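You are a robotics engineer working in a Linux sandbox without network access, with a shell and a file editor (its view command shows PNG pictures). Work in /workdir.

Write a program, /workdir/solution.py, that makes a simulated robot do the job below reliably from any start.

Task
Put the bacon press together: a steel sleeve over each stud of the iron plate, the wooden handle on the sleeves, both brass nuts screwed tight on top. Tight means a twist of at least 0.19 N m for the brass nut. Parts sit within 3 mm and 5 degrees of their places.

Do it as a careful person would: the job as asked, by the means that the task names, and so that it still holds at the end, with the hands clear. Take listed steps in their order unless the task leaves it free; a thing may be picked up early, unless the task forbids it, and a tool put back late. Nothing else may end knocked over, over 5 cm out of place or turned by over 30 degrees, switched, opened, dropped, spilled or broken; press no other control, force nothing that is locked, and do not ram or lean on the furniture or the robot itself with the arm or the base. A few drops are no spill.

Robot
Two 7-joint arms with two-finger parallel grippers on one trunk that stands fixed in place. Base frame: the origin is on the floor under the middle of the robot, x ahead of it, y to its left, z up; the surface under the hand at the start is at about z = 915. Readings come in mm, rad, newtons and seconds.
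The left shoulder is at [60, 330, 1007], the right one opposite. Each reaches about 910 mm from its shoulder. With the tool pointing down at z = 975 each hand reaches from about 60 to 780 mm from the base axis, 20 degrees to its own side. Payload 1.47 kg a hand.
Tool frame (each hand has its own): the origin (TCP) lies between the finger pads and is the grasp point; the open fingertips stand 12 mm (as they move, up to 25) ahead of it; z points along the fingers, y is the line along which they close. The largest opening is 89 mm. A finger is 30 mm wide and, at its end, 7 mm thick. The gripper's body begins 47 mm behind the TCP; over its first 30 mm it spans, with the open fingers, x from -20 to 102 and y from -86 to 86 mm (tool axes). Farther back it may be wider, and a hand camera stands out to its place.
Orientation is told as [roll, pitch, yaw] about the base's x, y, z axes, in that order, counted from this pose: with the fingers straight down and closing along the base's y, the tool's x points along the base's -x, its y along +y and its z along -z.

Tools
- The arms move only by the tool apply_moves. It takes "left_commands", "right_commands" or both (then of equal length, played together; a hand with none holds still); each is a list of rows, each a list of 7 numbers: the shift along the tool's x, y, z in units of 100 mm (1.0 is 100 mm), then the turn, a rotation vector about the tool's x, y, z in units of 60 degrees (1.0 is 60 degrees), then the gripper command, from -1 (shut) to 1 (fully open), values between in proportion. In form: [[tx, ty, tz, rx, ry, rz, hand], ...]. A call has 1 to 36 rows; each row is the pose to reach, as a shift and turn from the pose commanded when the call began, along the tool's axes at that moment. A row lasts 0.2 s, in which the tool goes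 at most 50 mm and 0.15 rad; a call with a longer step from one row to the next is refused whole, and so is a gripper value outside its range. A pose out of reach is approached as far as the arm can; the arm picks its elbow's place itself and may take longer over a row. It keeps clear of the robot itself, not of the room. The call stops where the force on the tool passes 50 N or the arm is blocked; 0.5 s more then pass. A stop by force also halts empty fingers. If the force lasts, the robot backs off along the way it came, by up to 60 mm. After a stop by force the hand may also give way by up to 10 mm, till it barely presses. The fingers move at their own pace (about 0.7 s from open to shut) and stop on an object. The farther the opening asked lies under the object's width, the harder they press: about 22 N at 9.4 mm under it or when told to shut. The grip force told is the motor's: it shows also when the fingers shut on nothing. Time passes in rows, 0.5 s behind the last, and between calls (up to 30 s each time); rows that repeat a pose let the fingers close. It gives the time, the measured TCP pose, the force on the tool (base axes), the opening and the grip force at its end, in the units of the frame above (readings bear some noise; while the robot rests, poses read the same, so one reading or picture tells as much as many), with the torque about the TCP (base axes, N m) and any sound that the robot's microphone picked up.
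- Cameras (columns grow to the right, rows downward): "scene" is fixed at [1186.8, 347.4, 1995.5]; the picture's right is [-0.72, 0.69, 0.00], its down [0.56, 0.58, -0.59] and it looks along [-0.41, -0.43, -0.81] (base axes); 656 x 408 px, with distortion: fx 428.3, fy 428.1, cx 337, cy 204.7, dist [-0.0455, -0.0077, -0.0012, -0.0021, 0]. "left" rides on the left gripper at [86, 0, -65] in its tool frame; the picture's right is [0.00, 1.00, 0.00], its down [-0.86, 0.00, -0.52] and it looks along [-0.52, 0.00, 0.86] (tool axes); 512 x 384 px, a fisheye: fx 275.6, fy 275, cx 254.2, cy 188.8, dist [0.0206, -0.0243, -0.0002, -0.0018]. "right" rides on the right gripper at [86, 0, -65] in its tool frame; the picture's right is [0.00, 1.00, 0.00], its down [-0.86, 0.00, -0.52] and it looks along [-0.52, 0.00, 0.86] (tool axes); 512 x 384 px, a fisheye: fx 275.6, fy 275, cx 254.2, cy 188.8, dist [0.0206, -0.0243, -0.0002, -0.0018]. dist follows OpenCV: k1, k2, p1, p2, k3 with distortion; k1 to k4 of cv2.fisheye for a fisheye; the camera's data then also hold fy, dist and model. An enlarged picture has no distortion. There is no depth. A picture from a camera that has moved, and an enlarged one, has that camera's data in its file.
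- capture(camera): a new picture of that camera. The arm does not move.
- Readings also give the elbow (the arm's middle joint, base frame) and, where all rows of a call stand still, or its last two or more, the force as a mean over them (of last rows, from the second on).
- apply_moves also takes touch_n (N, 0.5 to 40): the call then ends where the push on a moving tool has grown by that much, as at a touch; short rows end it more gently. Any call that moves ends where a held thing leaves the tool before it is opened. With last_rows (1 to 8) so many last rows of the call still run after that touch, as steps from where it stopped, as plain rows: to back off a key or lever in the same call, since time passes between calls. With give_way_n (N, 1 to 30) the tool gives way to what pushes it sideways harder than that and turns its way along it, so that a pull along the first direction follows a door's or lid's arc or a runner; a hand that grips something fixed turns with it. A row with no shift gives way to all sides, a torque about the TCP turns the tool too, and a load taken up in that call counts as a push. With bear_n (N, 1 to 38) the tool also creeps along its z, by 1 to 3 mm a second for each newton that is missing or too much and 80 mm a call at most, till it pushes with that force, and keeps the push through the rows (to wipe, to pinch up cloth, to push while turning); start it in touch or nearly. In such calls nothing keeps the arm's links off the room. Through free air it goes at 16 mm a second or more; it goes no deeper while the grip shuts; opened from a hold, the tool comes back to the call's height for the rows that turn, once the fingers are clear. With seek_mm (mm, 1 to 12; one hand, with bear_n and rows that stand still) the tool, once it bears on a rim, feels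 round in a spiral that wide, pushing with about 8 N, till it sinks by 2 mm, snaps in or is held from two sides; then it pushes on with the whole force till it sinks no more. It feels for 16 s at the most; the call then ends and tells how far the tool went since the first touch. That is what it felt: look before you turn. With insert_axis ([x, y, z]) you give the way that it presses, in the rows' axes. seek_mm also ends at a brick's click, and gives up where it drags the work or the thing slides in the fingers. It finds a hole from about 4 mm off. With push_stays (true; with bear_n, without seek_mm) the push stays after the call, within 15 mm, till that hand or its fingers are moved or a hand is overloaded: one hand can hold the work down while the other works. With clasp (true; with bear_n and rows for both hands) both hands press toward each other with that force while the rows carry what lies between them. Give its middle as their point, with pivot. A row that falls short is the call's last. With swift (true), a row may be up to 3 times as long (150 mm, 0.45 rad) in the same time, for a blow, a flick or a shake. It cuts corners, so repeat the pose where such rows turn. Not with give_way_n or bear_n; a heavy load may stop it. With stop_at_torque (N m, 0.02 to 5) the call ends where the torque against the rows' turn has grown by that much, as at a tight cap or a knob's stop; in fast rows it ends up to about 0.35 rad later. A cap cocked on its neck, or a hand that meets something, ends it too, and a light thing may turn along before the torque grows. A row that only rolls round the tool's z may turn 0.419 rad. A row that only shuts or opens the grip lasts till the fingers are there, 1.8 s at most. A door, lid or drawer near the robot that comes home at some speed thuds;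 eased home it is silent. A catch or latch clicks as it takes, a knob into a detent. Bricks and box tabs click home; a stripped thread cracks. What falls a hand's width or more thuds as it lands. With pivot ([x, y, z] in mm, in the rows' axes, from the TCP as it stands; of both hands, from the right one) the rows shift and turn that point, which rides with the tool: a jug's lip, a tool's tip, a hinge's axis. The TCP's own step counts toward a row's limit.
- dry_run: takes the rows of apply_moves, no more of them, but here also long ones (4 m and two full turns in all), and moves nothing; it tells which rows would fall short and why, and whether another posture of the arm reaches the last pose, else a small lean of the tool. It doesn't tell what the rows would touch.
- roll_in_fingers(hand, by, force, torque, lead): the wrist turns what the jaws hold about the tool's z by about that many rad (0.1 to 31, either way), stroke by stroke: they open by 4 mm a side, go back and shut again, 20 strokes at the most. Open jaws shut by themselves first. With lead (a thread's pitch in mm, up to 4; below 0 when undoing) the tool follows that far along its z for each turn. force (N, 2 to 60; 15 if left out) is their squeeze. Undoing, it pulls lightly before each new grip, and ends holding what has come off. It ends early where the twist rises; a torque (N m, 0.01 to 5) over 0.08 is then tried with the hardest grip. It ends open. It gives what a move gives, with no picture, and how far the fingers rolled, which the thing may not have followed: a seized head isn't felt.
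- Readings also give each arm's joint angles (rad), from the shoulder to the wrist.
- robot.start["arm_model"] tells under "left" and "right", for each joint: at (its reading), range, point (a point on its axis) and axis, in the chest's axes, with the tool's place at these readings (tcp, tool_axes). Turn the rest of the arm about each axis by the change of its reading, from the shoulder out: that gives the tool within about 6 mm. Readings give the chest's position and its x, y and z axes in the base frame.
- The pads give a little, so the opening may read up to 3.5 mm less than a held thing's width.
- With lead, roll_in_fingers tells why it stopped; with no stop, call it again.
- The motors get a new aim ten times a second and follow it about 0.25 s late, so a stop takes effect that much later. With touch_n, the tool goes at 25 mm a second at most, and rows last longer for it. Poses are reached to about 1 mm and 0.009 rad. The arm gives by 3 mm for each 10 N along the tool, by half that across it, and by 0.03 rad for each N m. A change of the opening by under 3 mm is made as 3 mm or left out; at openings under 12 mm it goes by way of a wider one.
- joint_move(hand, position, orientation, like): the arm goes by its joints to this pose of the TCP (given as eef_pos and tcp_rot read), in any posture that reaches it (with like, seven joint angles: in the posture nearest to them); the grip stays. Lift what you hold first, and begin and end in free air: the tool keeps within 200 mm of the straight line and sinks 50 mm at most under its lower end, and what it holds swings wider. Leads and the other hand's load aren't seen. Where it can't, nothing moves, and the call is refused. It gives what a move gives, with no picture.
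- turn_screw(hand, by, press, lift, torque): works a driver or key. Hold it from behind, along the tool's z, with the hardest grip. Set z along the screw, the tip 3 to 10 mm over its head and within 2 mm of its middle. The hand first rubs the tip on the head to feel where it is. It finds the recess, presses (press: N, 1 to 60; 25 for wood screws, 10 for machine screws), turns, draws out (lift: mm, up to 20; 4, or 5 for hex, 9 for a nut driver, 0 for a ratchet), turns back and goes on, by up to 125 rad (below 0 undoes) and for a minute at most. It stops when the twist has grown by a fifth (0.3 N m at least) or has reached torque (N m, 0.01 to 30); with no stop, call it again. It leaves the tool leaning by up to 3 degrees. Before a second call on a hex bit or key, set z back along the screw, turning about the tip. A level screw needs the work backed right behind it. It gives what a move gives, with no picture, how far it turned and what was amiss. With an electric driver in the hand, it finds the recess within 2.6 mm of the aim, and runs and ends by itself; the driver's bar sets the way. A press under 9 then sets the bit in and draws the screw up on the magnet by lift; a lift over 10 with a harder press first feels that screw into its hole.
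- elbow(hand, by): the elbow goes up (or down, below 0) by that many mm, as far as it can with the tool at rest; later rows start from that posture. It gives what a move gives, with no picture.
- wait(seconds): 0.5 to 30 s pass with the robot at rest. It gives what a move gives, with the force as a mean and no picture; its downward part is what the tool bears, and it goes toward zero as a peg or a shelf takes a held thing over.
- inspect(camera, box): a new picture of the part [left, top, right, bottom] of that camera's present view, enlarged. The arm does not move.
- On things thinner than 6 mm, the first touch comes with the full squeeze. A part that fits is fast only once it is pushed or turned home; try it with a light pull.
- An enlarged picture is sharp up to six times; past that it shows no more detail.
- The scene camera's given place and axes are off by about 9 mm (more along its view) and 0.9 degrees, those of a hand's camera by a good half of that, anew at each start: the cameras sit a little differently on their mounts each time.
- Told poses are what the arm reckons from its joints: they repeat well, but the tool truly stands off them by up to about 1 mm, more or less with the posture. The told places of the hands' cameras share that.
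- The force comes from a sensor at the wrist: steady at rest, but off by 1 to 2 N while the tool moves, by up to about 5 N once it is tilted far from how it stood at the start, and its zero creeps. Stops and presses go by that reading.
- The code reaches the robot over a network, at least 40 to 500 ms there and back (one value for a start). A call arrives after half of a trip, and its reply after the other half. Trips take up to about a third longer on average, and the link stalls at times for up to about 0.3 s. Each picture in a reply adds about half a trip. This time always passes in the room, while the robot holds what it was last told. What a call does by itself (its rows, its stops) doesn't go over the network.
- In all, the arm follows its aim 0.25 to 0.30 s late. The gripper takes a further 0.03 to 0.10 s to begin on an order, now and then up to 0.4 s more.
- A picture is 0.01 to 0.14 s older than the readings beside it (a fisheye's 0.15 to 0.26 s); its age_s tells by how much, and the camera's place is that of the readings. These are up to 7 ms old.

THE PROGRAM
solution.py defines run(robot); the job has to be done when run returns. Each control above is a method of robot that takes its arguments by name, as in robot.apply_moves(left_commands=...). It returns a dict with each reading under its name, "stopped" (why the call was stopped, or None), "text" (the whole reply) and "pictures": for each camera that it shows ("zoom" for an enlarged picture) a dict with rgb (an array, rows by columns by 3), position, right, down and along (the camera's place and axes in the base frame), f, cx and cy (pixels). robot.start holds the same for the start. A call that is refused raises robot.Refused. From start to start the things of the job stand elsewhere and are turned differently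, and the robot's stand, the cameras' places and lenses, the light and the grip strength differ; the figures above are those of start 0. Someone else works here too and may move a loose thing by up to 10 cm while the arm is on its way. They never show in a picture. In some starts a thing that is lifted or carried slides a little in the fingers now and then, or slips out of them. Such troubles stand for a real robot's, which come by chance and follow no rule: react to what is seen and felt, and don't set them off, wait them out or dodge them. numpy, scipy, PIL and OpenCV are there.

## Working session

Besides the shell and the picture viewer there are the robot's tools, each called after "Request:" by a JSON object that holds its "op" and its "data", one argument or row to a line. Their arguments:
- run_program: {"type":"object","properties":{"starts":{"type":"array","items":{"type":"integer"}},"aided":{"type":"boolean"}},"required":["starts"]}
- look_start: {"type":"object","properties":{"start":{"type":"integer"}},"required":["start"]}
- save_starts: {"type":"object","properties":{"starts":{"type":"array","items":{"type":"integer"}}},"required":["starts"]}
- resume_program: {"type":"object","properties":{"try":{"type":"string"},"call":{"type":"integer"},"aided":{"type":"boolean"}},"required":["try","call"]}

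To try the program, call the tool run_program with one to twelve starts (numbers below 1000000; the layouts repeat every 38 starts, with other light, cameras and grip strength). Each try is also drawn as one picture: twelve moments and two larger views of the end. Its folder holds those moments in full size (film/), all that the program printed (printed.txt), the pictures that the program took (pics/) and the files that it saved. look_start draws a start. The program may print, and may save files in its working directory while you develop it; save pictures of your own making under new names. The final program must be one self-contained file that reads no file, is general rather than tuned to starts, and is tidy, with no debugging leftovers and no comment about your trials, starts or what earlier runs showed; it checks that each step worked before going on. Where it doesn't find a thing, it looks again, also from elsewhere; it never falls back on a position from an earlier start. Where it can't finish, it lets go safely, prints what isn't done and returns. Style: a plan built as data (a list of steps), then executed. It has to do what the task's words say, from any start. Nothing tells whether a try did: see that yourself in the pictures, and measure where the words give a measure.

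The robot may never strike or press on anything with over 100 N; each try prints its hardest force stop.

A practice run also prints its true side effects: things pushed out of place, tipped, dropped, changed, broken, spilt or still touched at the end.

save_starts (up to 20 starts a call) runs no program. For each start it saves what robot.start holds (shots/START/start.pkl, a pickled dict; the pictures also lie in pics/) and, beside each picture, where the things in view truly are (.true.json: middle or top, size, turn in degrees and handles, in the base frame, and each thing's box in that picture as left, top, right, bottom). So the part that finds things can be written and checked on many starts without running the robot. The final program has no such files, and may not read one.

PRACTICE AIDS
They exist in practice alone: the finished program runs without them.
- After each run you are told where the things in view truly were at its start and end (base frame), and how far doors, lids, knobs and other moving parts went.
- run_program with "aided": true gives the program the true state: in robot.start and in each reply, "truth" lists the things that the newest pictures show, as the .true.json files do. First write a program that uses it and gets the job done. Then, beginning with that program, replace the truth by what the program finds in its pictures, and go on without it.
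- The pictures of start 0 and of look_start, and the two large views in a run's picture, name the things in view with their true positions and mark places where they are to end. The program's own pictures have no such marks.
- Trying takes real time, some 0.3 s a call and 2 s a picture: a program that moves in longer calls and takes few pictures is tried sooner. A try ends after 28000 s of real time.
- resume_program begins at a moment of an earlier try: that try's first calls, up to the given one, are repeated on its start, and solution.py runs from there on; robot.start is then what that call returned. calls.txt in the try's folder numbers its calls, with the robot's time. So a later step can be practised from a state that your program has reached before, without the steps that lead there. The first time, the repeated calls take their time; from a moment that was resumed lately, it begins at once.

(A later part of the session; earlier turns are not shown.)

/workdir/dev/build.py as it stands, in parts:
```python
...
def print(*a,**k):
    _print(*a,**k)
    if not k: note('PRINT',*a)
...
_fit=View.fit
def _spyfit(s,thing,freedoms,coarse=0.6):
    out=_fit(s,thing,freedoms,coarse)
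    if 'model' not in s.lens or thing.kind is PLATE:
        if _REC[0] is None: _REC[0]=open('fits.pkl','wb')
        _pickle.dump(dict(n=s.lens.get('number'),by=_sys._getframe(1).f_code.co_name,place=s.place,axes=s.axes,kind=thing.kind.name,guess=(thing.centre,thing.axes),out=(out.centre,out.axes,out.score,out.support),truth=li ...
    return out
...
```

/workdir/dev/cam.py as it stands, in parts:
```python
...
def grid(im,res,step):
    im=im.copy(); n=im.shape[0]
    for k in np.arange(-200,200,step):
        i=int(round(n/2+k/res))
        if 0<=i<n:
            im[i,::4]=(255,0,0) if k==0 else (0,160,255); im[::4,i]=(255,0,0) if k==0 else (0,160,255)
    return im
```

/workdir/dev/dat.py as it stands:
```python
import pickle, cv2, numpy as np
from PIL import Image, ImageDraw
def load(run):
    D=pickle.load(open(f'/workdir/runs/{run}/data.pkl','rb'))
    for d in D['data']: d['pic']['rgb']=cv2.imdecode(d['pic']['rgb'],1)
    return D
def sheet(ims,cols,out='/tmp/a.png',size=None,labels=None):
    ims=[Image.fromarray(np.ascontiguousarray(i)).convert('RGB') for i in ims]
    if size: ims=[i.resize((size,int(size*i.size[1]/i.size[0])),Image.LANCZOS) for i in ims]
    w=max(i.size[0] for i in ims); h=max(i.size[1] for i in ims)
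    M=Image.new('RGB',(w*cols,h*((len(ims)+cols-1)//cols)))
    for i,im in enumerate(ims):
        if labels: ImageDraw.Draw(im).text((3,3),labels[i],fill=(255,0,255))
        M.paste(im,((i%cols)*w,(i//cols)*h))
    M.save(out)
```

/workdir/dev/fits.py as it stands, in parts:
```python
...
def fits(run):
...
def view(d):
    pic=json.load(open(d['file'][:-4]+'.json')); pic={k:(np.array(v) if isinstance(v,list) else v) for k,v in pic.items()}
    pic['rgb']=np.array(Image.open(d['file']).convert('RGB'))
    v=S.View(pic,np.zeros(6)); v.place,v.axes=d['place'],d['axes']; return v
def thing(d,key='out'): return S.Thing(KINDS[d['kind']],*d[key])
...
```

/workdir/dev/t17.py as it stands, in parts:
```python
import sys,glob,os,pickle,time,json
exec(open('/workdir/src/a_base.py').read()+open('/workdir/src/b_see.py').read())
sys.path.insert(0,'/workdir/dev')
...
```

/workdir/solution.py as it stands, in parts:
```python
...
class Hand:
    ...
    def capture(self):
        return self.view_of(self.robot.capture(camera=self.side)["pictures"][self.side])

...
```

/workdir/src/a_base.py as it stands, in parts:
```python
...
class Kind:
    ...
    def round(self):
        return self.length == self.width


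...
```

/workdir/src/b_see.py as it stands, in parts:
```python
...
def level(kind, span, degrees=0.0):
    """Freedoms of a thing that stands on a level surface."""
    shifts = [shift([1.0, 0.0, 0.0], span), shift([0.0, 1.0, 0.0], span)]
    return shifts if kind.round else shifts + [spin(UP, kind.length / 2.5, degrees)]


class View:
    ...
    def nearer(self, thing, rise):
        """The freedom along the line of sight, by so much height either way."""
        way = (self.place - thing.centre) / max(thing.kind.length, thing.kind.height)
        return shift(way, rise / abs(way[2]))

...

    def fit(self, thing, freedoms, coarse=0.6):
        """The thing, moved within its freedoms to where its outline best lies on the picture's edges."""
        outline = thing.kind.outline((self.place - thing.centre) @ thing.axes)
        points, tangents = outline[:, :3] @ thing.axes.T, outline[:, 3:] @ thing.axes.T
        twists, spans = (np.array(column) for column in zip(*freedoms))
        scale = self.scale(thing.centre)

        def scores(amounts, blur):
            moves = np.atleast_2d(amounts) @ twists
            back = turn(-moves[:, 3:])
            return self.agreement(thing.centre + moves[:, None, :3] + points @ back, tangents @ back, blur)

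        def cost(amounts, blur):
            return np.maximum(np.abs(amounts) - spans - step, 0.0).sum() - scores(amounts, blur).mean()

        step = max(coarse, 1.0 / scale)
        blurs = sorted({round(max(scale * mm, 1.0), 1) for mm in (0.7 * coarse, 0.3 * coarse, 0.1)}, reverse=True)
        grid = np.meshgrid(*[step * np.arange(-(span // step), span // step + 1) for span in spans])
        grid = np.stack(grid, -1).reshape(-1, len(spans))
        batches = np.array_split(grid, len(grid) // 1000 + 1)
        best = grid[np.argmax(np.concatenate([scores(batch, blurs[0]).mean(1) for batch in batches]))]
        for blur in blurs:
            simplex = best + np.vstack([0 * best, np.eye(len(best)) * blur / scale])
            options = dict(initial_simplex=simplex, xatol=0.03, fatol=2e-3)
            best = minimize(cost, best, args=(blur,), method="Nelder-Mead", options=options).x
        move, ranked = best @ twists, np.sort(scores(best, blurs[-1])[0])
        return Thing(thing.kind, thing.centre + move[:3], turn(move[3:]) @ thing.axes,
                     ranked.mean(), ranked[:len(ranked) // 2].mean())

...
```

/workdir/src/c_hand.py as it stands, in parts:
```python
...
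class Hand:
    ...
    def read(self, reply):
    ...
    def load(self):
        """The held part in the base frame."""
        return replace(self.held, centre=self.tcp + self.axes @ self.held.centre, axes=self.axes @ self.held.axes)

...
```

View /tmp/a.png

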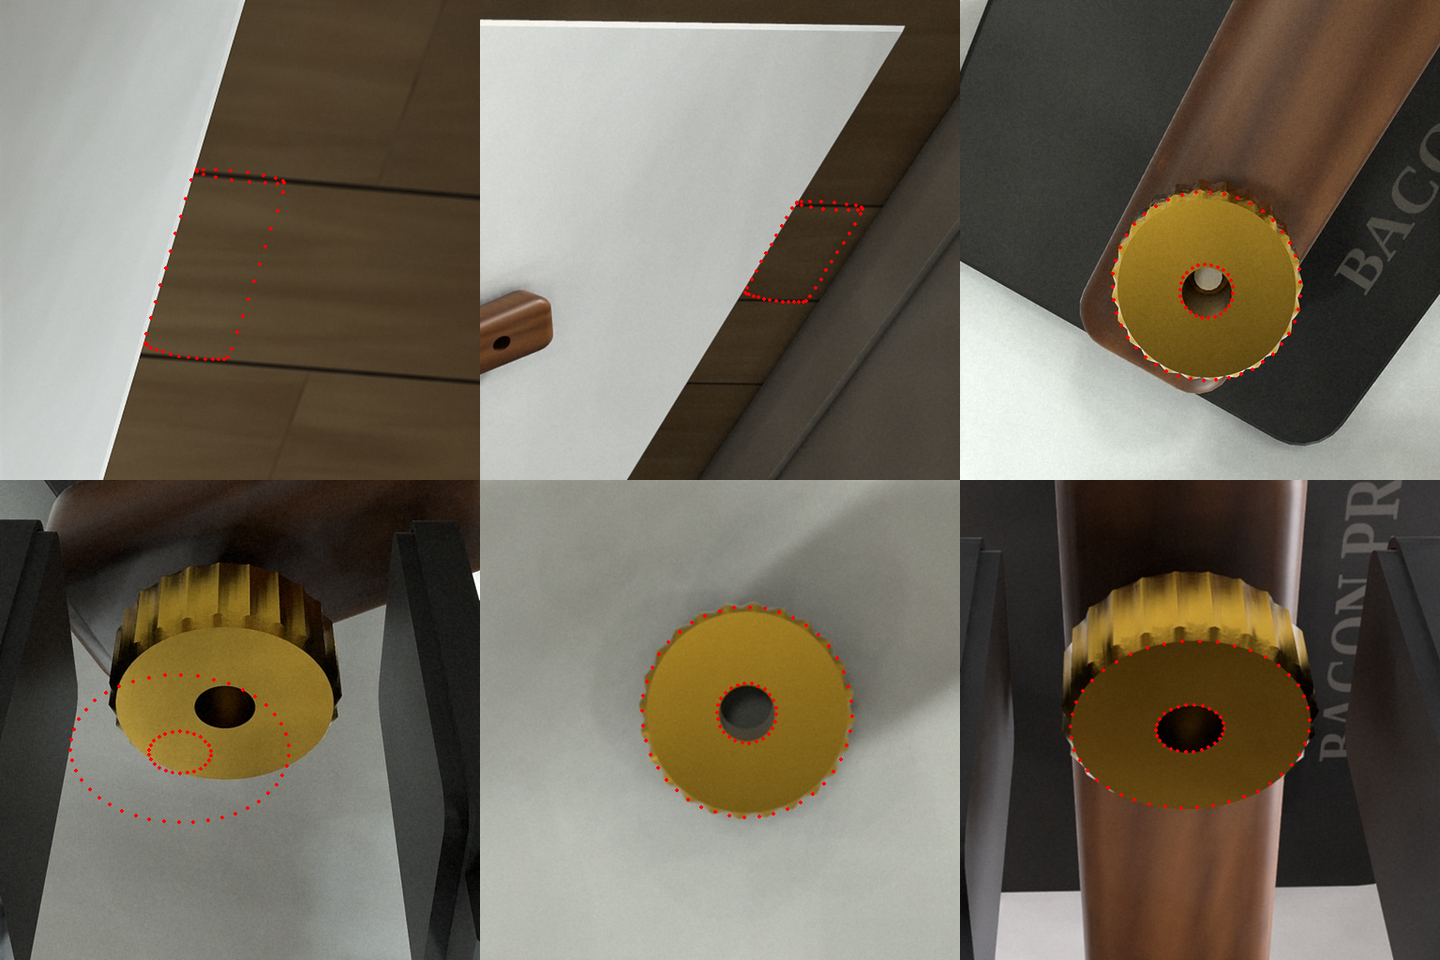

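```bash
cd /workdir && python - <<'E'
def sub(f,a,b):
    s=open(f).read(); assert s.count(a)==1,(f,a,s.count(a)); open(f,'w').write(s.replace(a,b))
sub('src/b_see.py','''        best = grid[np.argmax(np.concatenate([scores(batch, blurs[0]).mean(1) for batch in batches]))]
        for blur in blurs:
            simplex = best + np.vstack([0 * best, np.eye(len(best)) * blur / scale])
            options = dict(initial_simplex=simplex, xatol=0.03, fatol=2e-3)
            best = minimize(cost, best, args=(blur,), method="Nelder-Mead", options=options).x
''','''        order = np.argsort(np.concatenate([-scores(batch, blurs[0]).mean(1) for batch in batches]))
        ends = [refined(grid[index], blurs[-2:] if rank else blurs) for rank, index in enumerate(order[:starts])]
        best = min(ends, key=lambda amounts: cost(amounts, blurs[-1]))
''')
sub('src/b_see.py','''        step = max(coarse, 1.0 / scale)
''','''        def refined(amounts, blurs):
            for blur in blurs:
                simplex = amounts + np.vstack([0 * amounts, np.eye(len(amounts)) * blur / scale])
                options = dict(initial_simplex=simplex, xatol=0.03, fatol=2e-3)
                amounts = minimize(cost, amounts, args=(blur,), method="Nelder-Mead", options=options).x
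            return amounts

        step = max(coarse, 1.0 / scale)
''')
sub('src/b_see.py','def fit(self, thing, freedoms, coarse=0.6):','def fit(self, thing, freedoms, coarse, starts=10):')
sub('dev/build.py','''def _spyfit(s,thing,freedoms,coarse=0.6):
    out=_fit(s,thing,freedoms,coarse)''','''def _spyfit(s,thing,freedoms,coarse,*a,**k):
    out=_fit(s,thing,freedoms,coarse,*a,**k)''')
sub('dev/build.py',"truth=list(_TRUTH)),","truth=list(_TRUTH),freedoms=freedoms,coarse=coarse),")
E
python dev/build.py && cat > dev/t20.py <<'E'
from fits import *
import time
fit=S._fit
for n in (0,6,1,27,18,19):
    for d in fits(f'021_start{n}'):
        if d['by'] not in('pick','measure_nut'): continue
        g=thing(d,'guess'); v=view(d); k=g.kind
        if not g.upright: continue
        if d['by']=='measure_nut':
            span=13. if np.linalg.norm(v.place-g.centre)>126 or v.place[2]>1100 else 6.
            fr=S.level(k,span)+[v.nearer(g,0.7*span)]; c=0.6
        elif v.place[2]>1080: fr=S.level(k,12.,5.)+[v.nearer(g,10.)]; c=0.7 if k.round else 1.4
        else: continue
        res=[]
        for st in(1,5,10,20):
            t=time.process_time(); o=fit(v,g,fr,c,st); res.append((round(o.score,2),round(o.centre[2],1),round(time.process_time()-t,2)))
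        if res[-1][0]>res[0][0]+0.03 or res[0][0]<1.3: print(n,d['by'],k.name,res,flush=True)
E
cd dev && python t20.py
```

```text
0 pick sleeve [(1.83, 937.4, 0.21), (2.02, 934.1, 0.16), (2.02, 934.1, 0.2), (2.02, 934.3, 0.29)]
0 pick sleeve [(1.61, 937.6, 0.21), (1.94, 933.8, 0.2), (1.94, 933.8, 0.27), (1.94, 933.8, 0.36)]
0 measure_nut nut [(0.96, 1000.0, 0.17), (1.6, 993.4, 0.14), (1.6, 993.4, 0.18), (1.6, 993.4, 0.27)]
0 measure_nut nut [(0.21, 994.5, 0.1), (0.22, 1005.8, 0.06), (0.22, 1005.8, 0.09), (0.22, 1005.8, 0.17)]
6 pick sleeve [(0.56, 952.5, 0.21), (0.58, 955.5, 0.21), (0.58, 955.5, 0.25), (0.58, 955.5, 0.33)]
6 pick sleeve [(1.84, 937.3, 0.16), (2.11, 931.5, 0.15), (2.11, 931.4, 0.19), (2.11, 931.4, 0.28)]
6 pick handle [(0.68, 889.7, 0.32), (0.68, 892.1, 0.38), (0.68, 891.6, 0.46), (0.68, 891.6, 0.63)]
6 pick nut [(1.13, 932.5, 0.12), (1.84, 922.3, 0.08), (1.84, 922.3, 0.12), (1.84, 922.2, 0.21)]
1 pick sleeve [(1.71, 937.3, 0.21), (1.83, 934.4, 0.2), (1.83, 934.3, 0.24), (1.83, 934.2, 0.32)]
27 pick sleeve [(1.59, 936.6, 0.17), (1.88, 932.2, 0.15), (1.88, 932.2, 0.19), (1.88, 932.1, 0.29)]
18 pick sleeve [(1.72, 936.2, 0.18), (1.8, 933.7, 0.15), (1.8, 933.6, 0.2), (1.8, 933.7, 0.29)]
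18 pick nut [(0.23, 951.9, 0.12), (0.23, 951.9, 0.09), (0.26, 953.2, 0.13), (0.26, 953.2, 0.21)]
```

```bash
cd /workdir && for n in 7 18; do grep -n joint_move runs/021_start$n/calls.txt | head -1; done; sed -n 108,124p runs/021_start7/calls.txt; cat > dev/e10.py <<'E'
import numpy as np
from scipy.spatial.transform import Rotation
DOWN=np.diag([-1.,1,-1])
def run(robot):
    r=robot.start
    print(r['text'])
    print([ (j['range']) for j in r['arm_model']['left']['joints']] if 'arm_model' in r and isinstance(r['arm_model']['left'],dict) and 'joints' in r['arm_model']['left'] else r.get('arm_model'))
    A=Rotation.from_euler('xyz',r['left_tcp_rot']).as_matrix()@DOWN
    way=np.array([10.,-15,0])@A/100
    rows=[[*map(float,way*k/4),0,0,0,-1] for k in range(1,5)]
    print(robot.dry_run(left_commands=rows)['text'])
    for i in range(2):
        r=robot.elbow(hand='left',by=(40,-80)[i]); print(r['text'])
        print(robot.dry_run(left_commands=rows)['text'])
E
cp dev/e10.py solution.py
```

```text
122:122 219.0 s joint_move
136:136 252.8 s joint_move
108 189.8 s apply_moves
109 190.1 s inspect
110 190.6 s inspect
111 191.1 s inspect
112 192.9 s apply_moves
113 193.9 s apply_moves
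114 195.0 s apply_moves
115 198.0 s apply_moves
116 202.2 s apply_moves
117 206.2 s apply_moves
118 208.2 s apply_moves
119 211.2 s apply_moves
120 213.0 s apply_moves
121 215.4 s apply_moves
122 219.0 s joint_move
123 222.6 s apply_moves
124 222.9 s capture
```

Request:
{"op": "resume_program", "data": {
  "try": "runs/021_start7",
  "call": 113
}}

```text
start 7: the program ran to its end; ended at 197 s after 5 calls; force stops 0; side effects: press handle is still touched; picture: runs/022_start7/film.png
truly, at the start (base frame, mm): cast iron press plate middle [542.0, -48.0, 954.0], turned -116.0 degrees; steel sleeve middle [379.0, -127.0, 933.0], turned -98.0 degrees; steel sleeve middle [516.0, 242.0, 933.0], turned 15.0 degrees; wooden press handle middle [533.0, 137.0, 924.0], turned -81.0 degrees; brass nut middle [378.0, 103.0, 922.0], turned -71.0 degrees; brass nut middle [359.0, -186.0, 922.0], turned -100.0 degrees
truly, at the end (base frame, mm): cast iron press plate middle [542.0, -48.0, 954.0], turned -116.0 degrees; steel sleeve middle [523.0, -89.0, 944.0], turned -103.0 degrees; steel sleeve middle [562.0, -8.0, 944.0], turned -4.0 degrees; wooden press handle middle [541.0, -42.0, 1006.0], turned -116.0 degrees; brass nut middle [378.0, 103.0, 922.0], turned -71.0 degrees; brass nut middle [359.0, -186.0, 922.0], turned -100.0 degrees; serving platter middle [780.0, 90.0, 929.0], turned -90.0 degrees
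 -366.8, 295.3], [313.0, -168.1, 424.3], [313.0, -168.1, 424.3], [372.4, -120.6, 327.3]], 'axis': [[0.0, 0.0, 1.0], [-0.8277, 0.5612, 0.0], [-0.1572, -0.2319, 0.9599], [-0.632, 0.7706, 0.0827], [0.7721, 0.6167, 0.1538], [-0.6241, 0.7813, 0.0001], [0.0002, 0.0002, -1.0]], 'slides': [False, False, False, False, False, False, False], 'tcp': [372.4, -120.6, 177.5], 'tool_axes': [[-1.0, 0.0001, -0.0002], [0.0001, 1.0, 0.0002], [0.0002, 0.0002, -1.0]]}}
left hand would fall short: row 1, 2, 3, 4 (row 1: joint 1 at its end (1 is at the shoulder); short by 4.0 mm and 0.0 rad; another posture of the arm reaches the last pose)
t: 195.4
left_eef_pos: [540.6, -42.1, 1025.9]
left_tcp_rot: [-0.005, 0.005, 1.126]
left_ft_force: [-0.1, -0.2, -0.6]
left_torque: [0.03, -0.01, 0.01]
left_grip_width: 28.1
left_finger_force: 27.8
left_joint angles: [3.06, -0.972, -1.623, 1.173, -0.995, 1.742, -0.888]
left_elbow: [307.0, 297.9, 1169.9]
left hand out of reach, approached as far as the arm can: row 1
right_eef_pos: [250.2, -420.7, 1167.1]
right_tcp_rot: [0.0, 0.008, -1.567]
right_ft_force: [0.1, 0.3, -0.1]
right_torque: [-0.04, 0.03, 0.01]
right_grip_width: 35.5
right_finger_force: 0.0
right_joint angles: [0.689, -1.018, -0.428, 2.066, -0.394, 2.014, -1.295]
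right_elbow: [-99.1, -490.1, 1201.0]
chest position: [-0.1, -0.1, 1007.0]
chest axes: [[1.0, 0.0, 0.0], [0.0, 1.0, 0.0], [0.0, 0.0, 1.0]]
left hand would fall short: row 1, 2, 3, 4 (row 1: joint 1 at its end (1 is at the shoulder); short by 4.0 mm and 0.0 rad; another posture of the arm reaches the last pose)
t: 196.8
left_eef_pos: [540.4, -42.2, 1025.8]
left_tcp_rot: [-0.005, 0.005, 1.126]
left_ft_force: [0.0, 0.0, -0.6]
left_torque: [0.0, 0.0, 0.01]
left_grip_width: 28.1
left_finger_force: 27.7
left_joint angles: [3.058, -1.0, -1.583, 1.171, -1.033, 1.765, -0.876]
left_elbow: [311.2, 298.1, 1165.0]
left hand out of reach, approached as far as the arm can: row 1
right_eef_pos: [250.1, -420.7, 1167.1]
right_tcp_rot: [0.0, 0.008, -1.567]
right_ft_force: [0.1, 0.3, 0.1]
right_torque: [-0.05, 0.02, 0.01]
right_grip_width: 35.5
right_finger_force: 0.1
right_joint angles: [0.689, -1.018, -0.428, 2.066, -0.394, 2.014, -1.295]
right_elbow: [-99.1, -490.1, 1201.0]
chest position: [-0.1, -0.1, 1007.0]
chest axes: [[1.0, 0.0, 0.0], [0.0, 1.0, 0.0], [0.0, 0.0, 1.0]]
left hand would fall short: row 1, 2, 3, 4 (row 1: joint 1 at its end (1 is at the shoulder); short by 4.0 mm and 0.0 rad; another posture of the arm reaches the last pose)
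```

```bash
cd /workdir && cut -c1-1500 runs/022_start7/printed.txt | head -30; cat > /tmp/j.py <<'E'
import pickle,numpy as np
for n in range(0,28):
    s=pickle.load(open(f'/workdir/shots/{n}/start.pkl','rb'))
    print(n,s['left_joint angles'],s['right_joint angles'],s['left_eef_pos'],s['chest position'])
E
python /tmp/j.py
```

```text
t: 193.9
left_eef_pos: [540.3, -42.3, 1025.8]
left_tcp_rot: [-0.007, 0.005, 1.126]
left_ft_force: [0.0, 0.0, -0.5]
left_torque: [0.0, 0.01, 0.01]
left_grip_width: 28.1
left_finger_force: 27.4
left_joint angles: [3.056, -0.997, -1.588, 1.173, -1.028, 1.761, -0.878]
left_elbow: [310.0, 299.0, 1165.1]
left hand out of reach, approached as far as the arm can: row 1 (row 1: joint 1 at its end (1 is at the shoulder); short by 6.0 mm and 0.0 rad)
right_eef_pos: [250.2, -420.8, 1167.1]
right_tcp_rot: [0.002, 0.008, -1.567]
right_ft_force: [0.1, 0.2, -0.1]
right_torque: [-0.02, 0.02, 0.01]
right_grip_width: 35.5
right_finger_force: 0.0
right_joint angles: [0.689, -1.018, -0.428, 2.066, -0.394, 2.014, -1.295]
right_elbow: [-99.1, -490.1, 1201.0]
left joints allow a turn about the tool's z of: [2.094, -3.84]
chest position: [-0.1, -0.1, 1007.0]
chest axes: [[1.0, 0.0, 0.0], [0.0, 1.0, 0.0001], [0.0, -0.0001, 1.0]]
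{'left': {'at': [1.19049, -0.36739, -0.46618, 1.52594, -0.17401, 1.9415, -2.45341], 'range': [[-3.05433, 3.05433], [-2.02458, 2.05949], [-3.05433, 3.05433], [-0.05236, 3.15905], [-3.05433, 3.05433], [-1.65806, 3.10669], [-3.05433, 3.05433]], 'point': [[60.0, 330.0, 0.0], [60.0, 330.0, 0.0], [20.9, 427.7, 273.4], [59.1, 395.9, 290.3], [292.9, 221.1, 485.5], [292.9, 221.1, 485.5], [351.6, 172.9, 388.6]], 'axis': [[0.0, 0.0, -1.0], [0.9285, 0.3713, 0.0], [0.1334, -0.3336, -0.9333], [0.6737, 0.7211, -0.1615], [-0.7201, 0.5917, -0.3624], [0.6349, 0.7726, -0.0001], [0.0, 0.0001, 1.0]], 'slides': [False, False, False, False, False, False, False], 'tcp': [351.6, 172.9, 238.8], 'tool_axes': [[-1.0, -0.0003, 0.0], [-0.0003, 1.0, -0.0001], [0.0, -0.0001, -1.0]]}, 'right': {'at': [0.97494, -0.28397, -0.2995, 1.68791, -0.0836, 1.72491, -2.46755], 'range': [[-3.05433, 3.05433], [-2.02458, 2.05949], [-3.05433, 3.05433], [-0.05236, 3.15905], [-3.05433, 3.05433], [-1.65806, 3.10669], [-3.05433, 3.05433]], 'point': [[60.0, -330.0, 0.0], [60.0, -330.0, 0.0], [13.9, -398.0, 281.3], [53.8, -366.8, 295.3], [313.0, -168.1, 424.3], [313.0, -168.1, 424.3], [372.4, -120.6, 327.3]], 'axis': [[0.0, 0.0, 1.0], [-0.8277, 0.5612, 0.0], [-0.1572, -0.2319, 0.9599], [-0.632, 0.7706, 0.0827], [0.7721, 0.6167, 0.1538], [-0.6241, 0.7813, 0.0001], [0.0002, 0.0002, -1.0]], 'slides': [False, False, False, False, False, False, False], 'tcp': [372.4, -120.6, 177.5], 'tool_axes': [[-1.0, 0.0001, -0.0002], [0.0001, 1.0
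left hand would fall short: row 1, 2, 3, 4 (row 1: joint 1 at its end (1 is at the shoulder); short by 4.0 mm and 0.0 rad; another posture of the arm reaches the last pose)
t: 195.4
left_eef_pos: [540.6, -42.1, 1025.9]
left_tcp_rot: [-0.005, 0.005, 1.126]
left_ft_force: [-0.1, -0.2, -0.6]
left_torque: [0.03, -0.01, 0.01]
left_grip_width: 28.1
left_finger_force: 27.8
0 [1.272, -0.429, -0.506, 1.628, -0.215, 1.887, -2.403] [0.981, -0.272, -0.305, 1.648, -0.082, 1.756, -2.471] [351.7, 172.6, 1224.2] [-0.1, -0.1, 1006.9]
1 [0.686, -0.23, 0.052, 1.356, 0.012, 2.016, -2.402] [1.354, -0.394, -0.557, 1.426, -0.23, 2.044, -2.416] [304.7, 99.6, 1274.8] [0.1, -0.1, 1007.0]
2 [-0.981, -0.246, 0.354, 1.761, 0.086, 1.611, 2.51] [1.166, -0.719, -0.412, 1.88, -0.284, 1.927, -2.393] [401.1, 540.2, 1147.6] [0.0, -0.2, 1006.8]
3 [1.037, -0.276, -0.353, 1.604, -0.098, 1.796, -2.466] [1.227, -0.623, -0.454, 1.801, -0.274, 1.902, -2.384] [370.2, 127.8, 1207.5] [-0.0, -0.1, 1006.9]
4 [0.819, -0.276, -0.175, 1.726, -0.047, 1.688, -2.498] [1.152, -0.393, -0.435, 1.768, -0.164, 1.73, -2.423] [373.7, 116.7, 1173.2] [-0.1, 0.1, 1007.0]
5 [0.731, -0.295, 0.0, 1.428, 0.0, 2.009, -2.414] [1.318, -0.482, -0.51, 1.518, -0.257, 2.033, -2.402] [297.3, 117.7, 1271.2] [0.0, 0.0, 1007.0]
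6 [0.871, -0.499, -0.278, 1.663, -0.14, 1.958, -2.571] [0.766, -0.209, -0.106, 1.681, -0.021, 1.67, -2.48] [321.0, 224.5, 1241.9] [-0.1, 0.2, 1006.9]
7 [1.19, -0.368, -0.466, 1.525, -0.175, 1.941, -2.454] [0.976, -0.284, -0.3, 1.688, -0.084, 1.724, -2.468] [351.6, 172.8, 1245.9] [-0.1, -0.1, 1007.0]
8 [0.855, -0.236, -0.237, 1.442, -0.059, 1.929, -2.536] [1.148, -0.438, -0.431, 1.74, -0.185, 1.798, -2.429] [364.1, 146.1, 1249.5] [-0.0, 0.1, 1007.1]
9 [1.234, -0.405, -0.489, 1.733, -0.19, 1.768, -2.4] [1.148, -0.487, -0.433, 1.794, -0.202, 1.792, -2.424] [361.8, 149.7, 1189.1] [0.0, -0.1, 1007.1]
10 [1.038, -0.332, -0.377, 1.454, -0.129, 1.99, -2.522] [0.806, -0.332, -0.065, 1.463, -0.023, 2.009, -2.407] [347.4, 180.6, 1264.3] [0.1, 0.1, 1007.2]
11 [0.888, -0.335, -0.115, 1.473, -0.042, 2.002, -2.381] [1.267, -0.307, -0.527, 1.435, -0.166, 1.969, -2.445] [294.3, 127.8, 1267.5] [0.0, -0.0, 1006.9]
12 [1.084, -0.452, -0.393, 1.538, -0.187, 2.019, -2.496] [-0.607, -0.11, 0.12, 1.382, 0.014, 1.869, 2.656] [327.8, 214.0, 1262.3] [0.1, 0.1, 1006.9]
13 [1.494, -0.442, -0.618, 1.426, -0.286, 2.065, -2.356] [0.688, -0.244, 0.068, 1.454, 0.017, 1.932, -2.382] [341.3, 192.2, 1271.6] [0.0, 0.1, 1007.1]
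14 [0.665, -0.236, 0.073, 1.386, 0.019, 1.991, -2.4] [1.148, -0.433, -0.435, 1.758, -0.182, 1.778, -2.429] [305.9, 95.3, 1267.9] [0.2, -0.1, 1006.9]
15 [0.972, -0.288, -0.302, 1.669, -0.086, 1.747, -2.475] [1.131, -0.452, -0.424, 1.833, -0.182, 1.723, -2.426] [370.7, 125.7, 1192.0] [-0.2, 0.0, 1007.1]
16 [0.927, -0.361, -0.284, 1.7, -0.101, 1.789, -2.505] [1.312, -0.456, -0.51, 1.459, -0.25, 2.07, -2.417] [359.0, 155.8, 1201.4] [-0.2, -0.1, 1007.1]
17 [0.923, -0.428, -0.305, 1.585, -0.136, 1.963, -2.55] [0.75, -0.166, -0.119, 1.431, -0.024, 1.876, -2.517] [334.0, 206.4, 1249.9] [0.1, -0.0, 1007.0]
18 [0.86, -0.271, -0.225, 1.587, -0.063, 1.819, -2.513] [1.148, -0.525, -0.429, 1.791, -0.218, 1.829, -2.426] [367.5, 134.6, 1214.9] [-0.2, -0.2, 1007.0]
19 [0.757, -0.122, 0.054, 1.269, 0.007, 1.993, -2.328] [1.175, -0.689, -0.419, 1.847, -0.279, 1.929, -2.393] [314.8, 57.5, 1269.2] [-0.0, 0.1, 1007.0]
20 [0.976, -0.311, -0.307, 1.709, -0.094, 1.731, -2.473] [1.299, -0.433, -0.518, 1.559, -0.227, 1.955, -2.407] [369.4, 130.1, 1184.8] [0.1, 0.1, 1007.1]
21 [1.241, -0.318, -0.506, 1.491, -0.162, 1.929, -2.443] [1.189, -0.422, -0.457, 1.691, -0.188, 1.829, -2.424] [359.6, 155.1, 1244.2] [0.1, -0.1, 1007.2]
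22 [0.991, -0.436, -0.344, 1.571, -0.155, 1.983, -2.525] [0.791, -0.194, -0.143, 1.546, -0.028, 1.789, -2.498] [332.0, 208.0, 1252.5] [-0.0, -0.1, 1006.9]
23 [0.654, -0.169, 0.002, 1.6, 0.002, 1.709, -2.487] [1.312, -0.552, -0.501, 1.662, -0.276, 1.962, -2.372] [382.5, 81.1, 1182.4] [0.0, -0.0, 1007.0]
24 [-0.89, -0.213, 0.298, 1.669, 0.065, 1.679, 2.55] [1.206, -0.511, -0.445, 1.557, -0.237, 2.04, -2.44] [405.4, 533.4, 1170.6] [-0.0, 0.1, 1007.0]
25 [1.232, -0.36, -0.494, 1.508, -0.182, 1.95, -2.443] [0.969, -0.253, -0.3, 1.58, -0.075, 1.803, -2.482] [353.0, 170.1, 1247.4] [0.1, -0.0, 1007.0]
26 [1.182, -0.424, -0.456, 1.737, -0.187, 1.785, -2.419] [0.845, -0.197, -0.208, 1.452, -0.042, 1.878, -2.512] [357.7, 160.9, 1194.8] [0.1, 0.1, 1007.1]
27 [1.047, -0.353, -0.374, 1.566, -0.134, 1.902, -2.491] [1.04, -0.243, -0.374, 1.436, -0.094, 1.932, -2.498] [353.4, 168.4, 1236.7] [0.1, 0.0, 1007.1]
```

```bash
cd /workdir && cat > dev/e10.py <<'E'
import numpy as np
from scipy.spatial.transform import Rotation
DOWN=np.diag([-1.,1,-1])
def run(robot):
    st=[robot.start]
    def show(tag,r):
        st[0]=r
        print(tag,r['left_eef_pos'],r['left_joint angles'],r['left_elbow'],[l for l in r['text'].splitlines() if 'reach' in l or 'elbow went' in l or 'stopped' in l],flush=True)
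    def mv(d):
        A=Rotation.from_euler('xyz',st[0]['left_tcp_rot']).as_matrix()@DOWN
        way=np.array(d,float)@A/100; n=int(np.linalg.norm(d)/15)+1
        show(f'mv {d}',robot.apply_moves(left_commands=[[*map(float,way*min(1,k/n)),0,0,0,-1] for k in range(1,n+2)]))
    def el(b): show(f'elbow {b}',robot.elbow(hand='left',by=b))
    mv([-15,12,10])
    el(-30); el(-30); el(-30)
    mv([15,-12,0]); mv([15,-12,0]); mv([15,-12,0]); mv([15,-12,0])
    el(-30); el(-30)
    mv([-60,48,0]); mv([-60,48,0]); mv([-60,48,0]);
    el(60);el(60)
    mv([60,-48,0]); mv([60,-48,0]); mv([60,-48,0])
E
cp dev/e10.py solution.py
```

```text
(no output)
```

Request:
{"op": "resume_program", "data": {
  "try": "runs/021_start7",
  "call": 113
}}

```text
start 7: the program ran to its end; ended at 222 s after 18 calls; force stops 0; side effects: press handle is still touched; picture: runs/023_start7/film.png
truly, at the start (base frame, mm): cast iron press plate middle [542.0, -48.0, 954.0], turned -116.0 degrees; steel sleeve middle [379.0, -127.0, 933.0], turned -98.0 degrees; steel sleeve middle [516.0, 242.0, 933.0], turned 15.0 degrees; wooden press handle middle [533.0, 137.0, 924.0], turned -81.0 degrees; brass nut middle [378.0, 103.0, 922.0], turned -71.0 degrees; brass nut middle [359.0, -186.0, 922.0], turned -100.0 degrees
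truly, at the end (base frame, mm): cast iron press plate middle [542.0, -48.0, 954.0], turned -116.0 degrees; steel sleeve middle [523.0, -89.0, 944.0], turned -103.0 degrees; steel sleeve middle [562.0, -8.0, 944.0], turned -4.0 degrees; wooden press handle middle [544.0, -38.0, 1016.0], turned -115.0 degrees; brass nut middle [378.0, 103.0, 922.0], turned -71.0 degrees; brass nut middle [359.0, -186.0, 922.0], turned -100.0 degrees; serving platter middle [780.0, 90.0, 929.0], turned -90.0 degrees
 [324.9, 312.9, 1141.1] []
elbow -30 [525.7, -30.3, 1035.8] [3.058, -1.262, -1.171, 1.232, -1.388, 2.032, -0.761] [336.2, 305.1, 1115.0] []
elbow -30 [525.8, -30.2, 1035.9] [3.058, -1.262, -1.173, 1.232, -1.386, 2.03, -0.761] [336.1, 305.0, 1116.2] ['left hand out of reach, approached as far as the arm can: row 1']
mv [15, -12, 0] [539.8, -39.6, 1036.4] [3.06, -0.983, -1.583, 1.154, -1.018, 1.778, -0.881] [308.1, 298.0, 1169.0] []
mv [15, -12, 0] [541.7, -39.3, 1035.8] [3.065, -0.986, -1.585, 1.143, -1.021, 1.78, -0.887] [308.1, 297.0, 1168.1] ['left hand out of reach, approached as far as the arm can: row 1 (row 1: joint 1 at its end (1 is at the shoulder); short by 9.0 mm and 0.0 rad)']
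mv [15, -12, 0] [542.8, -39.4, 1036.6] [3.068, -0.986, -1.588, 1.136, -1.021, 1.782, -0.881] [308.0, 296.2, 1167.9] ['left hand out of reach, approached as far as the arm can: row 1 (row 1: joint 1 at its end (1 is at the shoulder); short by 9.0 mm and 0.0 rad)']
mv [15, -12, 0] [544.0, -39.1, 1037.0] [3.06, -0.988, -1.583, 1.143, -1.021, 1.773, -0.883] [308.0, 298.1, 1168.1] ['left hand out of reach, approached as far as the arm can: row 1 (row 1: joint 1 at its end (1 is at the shoulder); short by 9.0 mm and 0.0 rad)']
elbow -30 [544.2, -38.9, 1036.9] [3.06, -0.988, -1.583, 1.143, -1.021, 1.773, -0.883] [308.0, 298.1, 1168.1] ['left hand out of reach, approached as far as the arm can: row 1']
elbow -30 [544.2, -38.9, 1036.9] [3.06, -0.988, -1.583, 1.143, -1.021, 1.773, -0.883] [308.0, 298.1, 1168.1] ['left hand out of reach, approached as far as the arm can: row 1']
mv [-60, 48, 0] [484.3, 9.7, 1036.9] [2.717, -0.969, -1.374, 1.562, -0.956, 1.717, -0.752] [296.0, 380.0, 1182.0] []
mv [-60, 48, 0] [423.8, 56.8, 1036.1] [2.447, -1.007, -1.171, 1.869, -0.908, 1.709, -0.658] [273.1, 445.2, 1180.9] []
mv [-60, 48, 0] [364.1, 104.8, 1036.6] [2.232, -1.093, -0.979, 2.112, -0.85, 1.745, -0.581] [246.0, 498.1, 1168.1] []
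elbow 60 [363.9, 104.8, 1036.2] [2.03, -0.862, -0.976, 2.145, -0.679, 1.555, -0.742] [189.0, 493.0, 1220.0] []
elbow 60 [364.0, 104.8, 1036.1] [1.632, -0.55, -0.798, 2.182, -0.386, 1.363, -1.012] [104.9, 449.0, 1275.9] []
mv [60, -48, 0] [424.2, 56.9, 1036.9] [1.784, -0.204, -1.054, 1.944, -0.176, 1.288, -1.216] [111.9, 353.1, 1299.1] []
mv [60, -48, 0] [484.7, 9.1, 1035.6] [1.576, 0.323, -1.1, 1.63, 0.305, 1.356, -1.569] [105.8, 214.1, 1276.9] []
mv [60, -48, 0] [544.1, -38.5, 1036.2] [1.225, 0.63, -0.927, 1.196, 0.504, 1.525, -1.618] [166.0, 158.0, 1225.2] []
```

```bash
cd /workdir && cat runs/023_start7/printed.txt | cut -c1-260
```

```text
mv [-15, 12, 10] [525.7, -30.2, 1035.5] [2.979, -0.969, -1.543, 1.262, -0.998, 1.758, -0.85] [306.0, 316.9, 1173.9] []
elbow -30 [525.8, -30.3, 1035.8] [3.011, -1.138, -1.335, 1.241, -1.215, 1.908, -0.791] [324.9, 312.9, 1141.1] []
elbow -30 [525.7, -30.3, 1035.8] [3.058, -1.262, -1.171, 1.232, -1.388, 2.032, -0.761] [336.2, 305.1, 1115.0] []
elbow -30 [525.8, -30.2, 1035.9] [3.058, -1.262, -1.173, 1.232, -1.386, 2.03, -0.761] [336.1, 305.0, 1116.2] ['left hand out of reach, approached as far as the arm can: row 1']
mv [15, -12, 0] [539.8, -39.6, 1036.4] [3.06, -0.983, -1.583, 1.154, -1.018, 1.778, -0.881] [308.1, 298.0, 1169.0] []
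mv [15, -12, 0] [541.7, -39.3, 1035.8] [3.065, -0.986, -1.585, 1.143, -1.021, 1.78, -0.887] [308.1, 297.0, 1168.1] ['left hand out of reach, approached as far as the arm can: row 1 (row 1: joint 1 at its end (1 is at the shoulder); short by 9.0 mm and 0.0 rad)
mv [15, -12, 0] [542.8, -39.4, 1036.6] [3.068, -0.986, -1.588, 1.136, -1.021, 1.782, -0.881] [308.0, 296.2, 1167.9] ['left hand out of reach, approached as far as the arm can: row 1 (row 1: joint 1 at its end (1 is at the shoulder); short by 9.0 mm and 0.0 rad
mv [15, -12, 0] [544.0, -39.1, 1037.0] [3.06, -0.988, -1.583, 1.143, -1.021, 1.773, -0.883] [308.0, 298.1, 1168.1] ['left hand out of reach, approached as far as the arm can: row 1 (row 1: joint 1 at its end (1 is at the shoulder); short by 9.0 mm and 0.0 rad)
elbow -30 [544.2, -38.9, 1036.9] [3.06, -0.988, -1.583, 1.143, -1.021, 1.773, -0.883] [308.0, 298.1, 1168.1] ['left hand out of reach, approached as far as the arm can: row 1']
elbow -30 [544.2, -38.9, 1036.9] [3.06, -0.988, -1.583, 1.143, -1.021, 1.773, -0.883] [308.0, 298.1, 1168.1] ['left hand out of reach, approached as far as the arm can: row 1']
mv [-60, 48, 0] [484.3, 9.7, 1036.9] [2.717, -0.969, -1.374, 1.562, -0.956, 1.717, -0.752] [296.0, 380.0, 1182.0] []
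mv [-60, 48, 0] [423.8, 56.8, 1036.1] [2.447, -1.007, -1.171, 1.869, -0.908, 1.709, -0.658] [273.1, 445.2, 1180.9] []
mv [-60, 48, 0] [364.1, 104.8, 1036.6] [2.232, -1.093, -0.979, 2.112, -0.85, 1.745, -0.581] [246.0, 498.1, 1168.1] []
elbow 60 [363.9, 104.8, 1036.2] [2.03, -0.862, -0.976, 2.145, -0.679, 1.555, -0.742] [189.0, 493.0, 1220.0] []
elbow 60 [364.0, 104.8, 1036.1] [1.632, -0.55, -0.798, 2.182, -0.386, 1.363, -1.012] [104.9, 449.0, 1275.9] []
mv [60, -48, 0] [424.2, 56.9, 1036.9] [1.784, -0.204, -1.054, 1.944, -0.176, 1.288, -1.216] [111.9, 353.1, 1299.1] []
mv [60, -48, 0] [484.7, 9.1, 1035.6] [1.576, 0.323, -1.1, 1.63, 0.305, 1.356, -1.569] [105.8, 214.1, 1276.9] []
mv [60, -48, 0] [544.1, -38.5, 1036.2] [1.225, 0.63, -0.927, 1.196, 0.504, 1.525, -1.618] [166.0, 158.0, 1225.2] []
```

```bash
cd /workdir && cat > dev/e11.py <<'E'
import numpy as np
H='right'
def run(robot):
    def mv(rz,g,n=3,**k):
        m=max(1,int(abs(rz)/7))
        rows=[[0,0,0,0,0,rz/60*min(1,(i+1)/m),g] for i in range(m+n-1)]
        return robot.apply_moves(**{H+'_commands':rows},**k)
    def nut():
        r=robot.capture(camera=H)
        return [(t['centre'][2],t['yaw']) for t in r['truth'] if 'nut' in t['name'] or 'iron' in t['name']]
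    def show(tag,r):
        print(tag,'yaw',round(np.degrees(r[H+'_tcp_rot'][2]),1),'F',r[H+'_ft_force'],'Tz',r[H+'_torque'][2],'j7',r[H+'_joint angles'][6],nut(),flush=True)
    show('open',mv(0,0.0,3))
    show('back',mv(-100,0.0,3))
    show('shut',mv(0,-1,5))
    show('turn',mv(80,-1,3))
    for i in range(16):
        show('turn',mv(4,-1,3))
    show('open',mv(0,0.0,4))
    show('shut',mv(0,-1,5))
    for i in range(8):
        show('undo',mv(-4,-1,3))
    show('open',mv(0,0.0,4))
E
cp dev/e11.py solution.py
```

```text
(no output)
```

Request:
{"op": "resume_program", "data": {
  "try": "runs/021_start1",
  "call": 175,
  "aided": true
}}

```text
start 1: the program ran to its end; ended at 432 s after 62 calls; force stops 0; side effects: none; picture: runs/024_start1/film.png
truly, at the start (base frame, mm): cast iron press plate middle [634.0, -55.0, 954.0], turned -83.0 degrees; steel sleeve middle [540.0, 14.0, 933.0], turned -92.0 degrees; steel sleeve middle [454.0, -87.0, 933.0], turned 131.0 degrees; wooden press handle middle [509.0, 136.0, 924.0], turned -54.0 degrees; brass nut middle [494.0, -146.0, 922.0], turned 24.0 degrees; brass nut middle [469.0, -36.0, 922.0], turned -115.0 degrees
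truly, at the end (base frame, mm): cast iron press plate middle [633.0, -55.0, 954.0], turned -82.0 degrees; steel sleeve middle [628.0, -11.0, 944.0], turned -95.0 degrees; steel sleeve middle [639.0, -100.0, 944.0], turned 123.0 degrees; wooden press handle middle [634.0, -56.0, 971.0], turned -83.0 degrees; brass nut middle [639.0, -100.0, 993.0], turned 16.0 degrees; brass nut middle [627.0, -11.0, 987.0], turned -130.0 degrees; serving platter middle [880.0, 40.0, 929.0], turned -90.0 degrees
 -113.0)]
turn yaw 147.2 F [2.8, -0.8, 0.0] Tz 0.04 j7 1.079 [(954.0, -82.0), (993.0, 16.0), (987.0, -117.0)]
turn yaw 142.8 F [2.0, -1.1, 0.1] Tz 0.05 j7 1.152 [(954.0, -82.0), (993.0, 16.0), (987.0, -121.0)]
turn yaw 139.3 F [3.3, 0.0, 0.1] Tz 0.04 j7 1.213 [(954.0, -82.0), (993.0, 16.0), (987.0, -125.0)]
turn yaw 135.1 F [1.5, -0.7, 0.0] Tz 0.02 j7 1.281 [(954.0, -82.0), (993.0, 16.0), (987.0, -125.0)]
turn yaw 131.3 F [-1.0, 0.7, 0.1] Tz 0.03 j7 1.346 [(954.0, -82.0), (993.0, 16.0), (987.0, -126.0)]
turn yaw 127.4 F [0.1, 0.6, 0.1] Tz 0.06 j7 1.41 [(954.0, -82.0), (993.0, 16.0), (987.0, -130.0)]
turn yaw 123.4 F [0.3, 1.2, 0.2] Tz 0.07 j7 1.477 [(954.0, -82.0), (993.0, 16.0), (987.0, -133.0)]
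turn yaw 119.4 F [0.1, 1.0, -0.2] Tz 0.1 j7 1.545 [(954.0, -82.0), (993.0, 16.0), (987.0, -136.0)]
turn yaw 115.2 F [-0.1, 0.8, 0.2] Tz 0.12 j7 1.613 [(954.0, -82.0), (993.0, 16.0), (987.0, -140.0)]
turn yaw 111.6 F [-0.5, -0.2, 0.1] Tz 0.2 j7 1.674 [(954.0, -82.0), (993.0, 16.0), (987.0, -142.0)]
turn yaw 107.6 F [0.6, 0.9, 0.2] Tz 0.14 j7 1.74 [(954.0, -82.0), (993.0, 16.0), (987.0, -145.0)]
turn yaw 103.5 F [-0.9, 0.4, 0.4] Tz 0.19 j7 1.808 [(954.0, -82.0), (993.0, 16.0), (987.0, -148.0)]
turn yaw 99.7 F [-1.4, 1.3, 0.4] Tz 0.2 j7 1.874 [(954.0, -82.0), (993.0, 16.0), (987.0, -149.0)]
turn yaw 95.7 F [-0.7, 1.0, 0.2] Tz 0.25 j7 1.939 [(954.0, -82.0), (993.0, 16.0), (987.0, -149.0)]
open yaw 95.1 F [-0.5, 0.7, 0.2] Tz 0.0 j7 1.95 [(954.0, -82.0), (993.0, 16.0), (987.0, -149.0)]
shut yaw 95.1 F [-0.1, 0.9, 0.2] Tz 0.01 j7 1.95 [(954.0, -82.0), (993.0, 16.0), (987.0, -149.0)]
undo yaw 99.1 F [0.9, 1.1, 0.1] Tz -0.06 j7 1.881 [(954.0, -82.0), (993.0, 16.0), (987.0, -149.0)]
undo yaw 103.0 F [-0.6, 0.2, 0.4] Tz -0.05 j7 1.819 [(954.0, -82.0), (993.0, 16.0), (987.0, -149.0)]
undo yaw 106.9 F [-1.5, 0.1, 0.7] Tz -0.14 j7 1.752 [(954.0, -82.0), (993.0, 16.0), (987.0, -149.0)]
undo yaw 110.6 F [0.9, 0.9, 0.3] Tz -0.24 j7 1.689 [(954.0, -82.0), (993.0, 16.0), (987.0, -146.0)]
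undo yaw 114.8 F [1.1, 0.7, 0.0] Tz -0.09 j7 1.621 [(954.0, -82.0), (993.0, 16.0), (987.0, -142.0)]
undo yaw 119.0 F [-0.1, 0.7, 0.3] Tz -0.09 j7 1.55 [(954.0, -82.0), (993.0, 16.0), (987.0, -138.0)]
undo yaw 122.8 F [-0.5, 0.3, -0.1] Tz -0.06 j7 1.487 [(954.0, -82.0), (993.0, 16.0), (987.0, -134.0)]
undo yaw 127.0 F [-0.7, 0.6, 0.0] Tz -0.05 j7 1.415 [(954.0, -82.0), (993.0, 16.0), (987.0, -130.0)]
open yaw 127.0 F [-0.5, 0.7, 0.0] Tz -0.01 j7 1.415 [(954.0, -82.0), (993.0, 16.0), (987.0, -130.0)]
```

```bash
cd /workdir && cat runs/024_start1/printed.txt | cut -c1-260
```

```text
open yaw 139.3 F [-0.1, 0.4, 0.1] Tz 0.0 j7 1.21 [(954.0, -82.0), (993.0, 16.0), (988.0, -26.0)]
back yaw -121.0 F [-0.3, 0.5, -0.1] Tz 0.0 j7 -0.454 [(954.0, -82.0), (993.0, 16.0), (988.0, -26.0)]
shut yaw -121.0 F [0.6, 0.2, 0.4] Tz -0.01 j7 -0.454 [(954.0, -82.0), (993.0, 16.0), (988.0, -26.0)]
turn yaw 159.1 F [2.3, -0.4, 0.3] Tz 0.01 j7 0.88 [(954.0, -82.0), (993.0, 16.0), (987.0, -105.0)]
turn yaw 155.1 F [2.3, -0.2, 0.4] Tz 0.02 j7 0.946 [(954.0, -82.0), (993.0, 16.0), (987.0, -109.0)]
turn yaw 151.1 F [2.9, -0.2, 0.3] Tz 0.03 j7 1.014 [(954.0, -82.0), (993.0, 16.0), (987.0, -113.0)]
turn yaw 147.2 F [2.8, -0.8, 0.0] Tz 0.04 j7 1.079 [(954.0, -82.0), (993.0, 16.0), (987.0, -117.0)]
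turn yaw 142.8 F [2.0, -1.1, 0.1] Tz 0.05 j7 1.152 [(954.0, -82.0), (993.0, 16.0), (987.0, -121.0)]
turn yaw 139.3 F [3.3, 0.0, 0.1] Tz 0.04 j7 1.213 [(954.0, -82.0), (993.0, 16.0), (987.0, -125.0)]
turn yaw 135.1 F [1.5, -0.7, 0.0] Tz 0.02 j7 1.281 [(954.0, -82.0), (993.0, 16.0), (987.0, -125.0)]
turn yaw 131.3 F [-1.0, 0.7, 0.1] Tz 0.03 j7 1.346 [(954.0, -82.0), (993.0, 16.0), (987.0, -126.0)]
turn yaw 127.4 F [0.1, 0.6, 0.1] Tz 0.06 j7 1.41 [(954.0, -82.0), (993.0, 16.0), (987.0, -130.0)]
turn yaw 123.4 F [0.3, 1.2, 0.2] Tz 0.07 j7 1.477 [(954.0, -82.0), (993.0, 16.0), (987.0, -133.0)]
turn yaw 119.4 F [0.1, 1.0, -0.2] Tz 0.1 j7 1.545 [(954.0, -82.0), (993.0, 16.0), (987.0, -136.0)]
turn yaw 115.2 F [-0.1, 0.8, 0.2] Tz 0.12 j7 1.613 [(954.0, -82.0), (993.0, 16.0), (987.0, -140.0)]
turn yaw 111.6 F [-0.5, -0.2, 0.1] Tz 0.2 j7 1.674 [(954.0, -82.0), (993.0, 16.0), (987.0, -142.0)]
turn yaw 107.6 F [0.6, 0.9, 0.2] Tz 0.14 j7 1.74 [(954.0, -82.0), (993.0, 16.0), (987.0, -145.0)]
turn yaw 103.5 F [-0.9, 0.4, 0.4] Tz 0.19 j7 1.808 [(954.0, -82.0), (993.0, 16.0), (987.0, -148.0)]
turn yaw 99.7 F [-1.4, 1.3, 0.4] Tz 0.2 j7 1.874 [(954.0, -82.0), (993.0, 16.0), (987.0, -149.0)]
turn yaw 95.7 F [-0.7, 1.0, 0.2] Tz 0.25 j7 1.939 [(954.0, -82.0), (993.0, 16.0), (987.0, -149.0)]
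open yaw 95.1 F [-0.5, 0.7, 0.2] Tz 0.0 j7 1.95 [(954.0, -82.0), (993.0, 16.0), (987.0, -149.0)]
shut yaw 95.1 F [-0.1, 0.9, 0.2] Tz 0.01 j7 1.95 [(954.0, -82.0), (993.0, 16.0), (987.0, -149.0)]
undo yaw 99.1 F [0.9, 1.1, 0.1] Tz -0.06 j7 1.881 [(954.0, -82.0), (993.0, 16.0), (987.0, -149.0)]
undo yaw 103.0 F [-0.6, 0.2, 0.4] Tz -0.05 j7 1.819 [(954.0, -82.0), (993.0, 16.0), (987.0, -149.0)]
undo yaw 106.9 F [-1.5, 0.1, 0.7] Tz -0.14 j7 1.752 [(954.0, -82.0), (993.0, 16.0), (987.0, -149.0)]
undo yaw 110.6 F [0.9, 0.9, 0.3] Tz -0.24 j7 1.689 [(954.0, -82.0), (993.0, 16.0), (987.0, -146.0)]
undo yaw 114.8 F [1.1, 0.7, 0.0] Tz -0.09 j7 1.621 [(954.0, -82.0), (993.0, 16.0), (987.0, -142.0)]
undo yaw 119.0 F [-0.1, 0.7, 0.3] Tz -0.09 j7 1.55 [(954.0, -82.0), (993.0, 16.0), (987.0, -138.0)]
undo yaw 122.8 F [-0.5, 0.3, -0.1] Tz -0.06 j7 1.487 [(954.0, -82.0), (993.0, 16.0), (987.0, -134.0)]
undo yaw 127.0 F [-0.7, 0.6, 0.0] Tz -0.05 j7 1.415 [(954.0, -82.0), (993.0, 16.0), (987.0, -130.0)]
open yaw 127.0 F [-0.5, 0.7, 0.0] Tz -0.01 j7 1.415 [(954.0, -82.0), (993.0, 16.0), (987.0, -130.0)]
```

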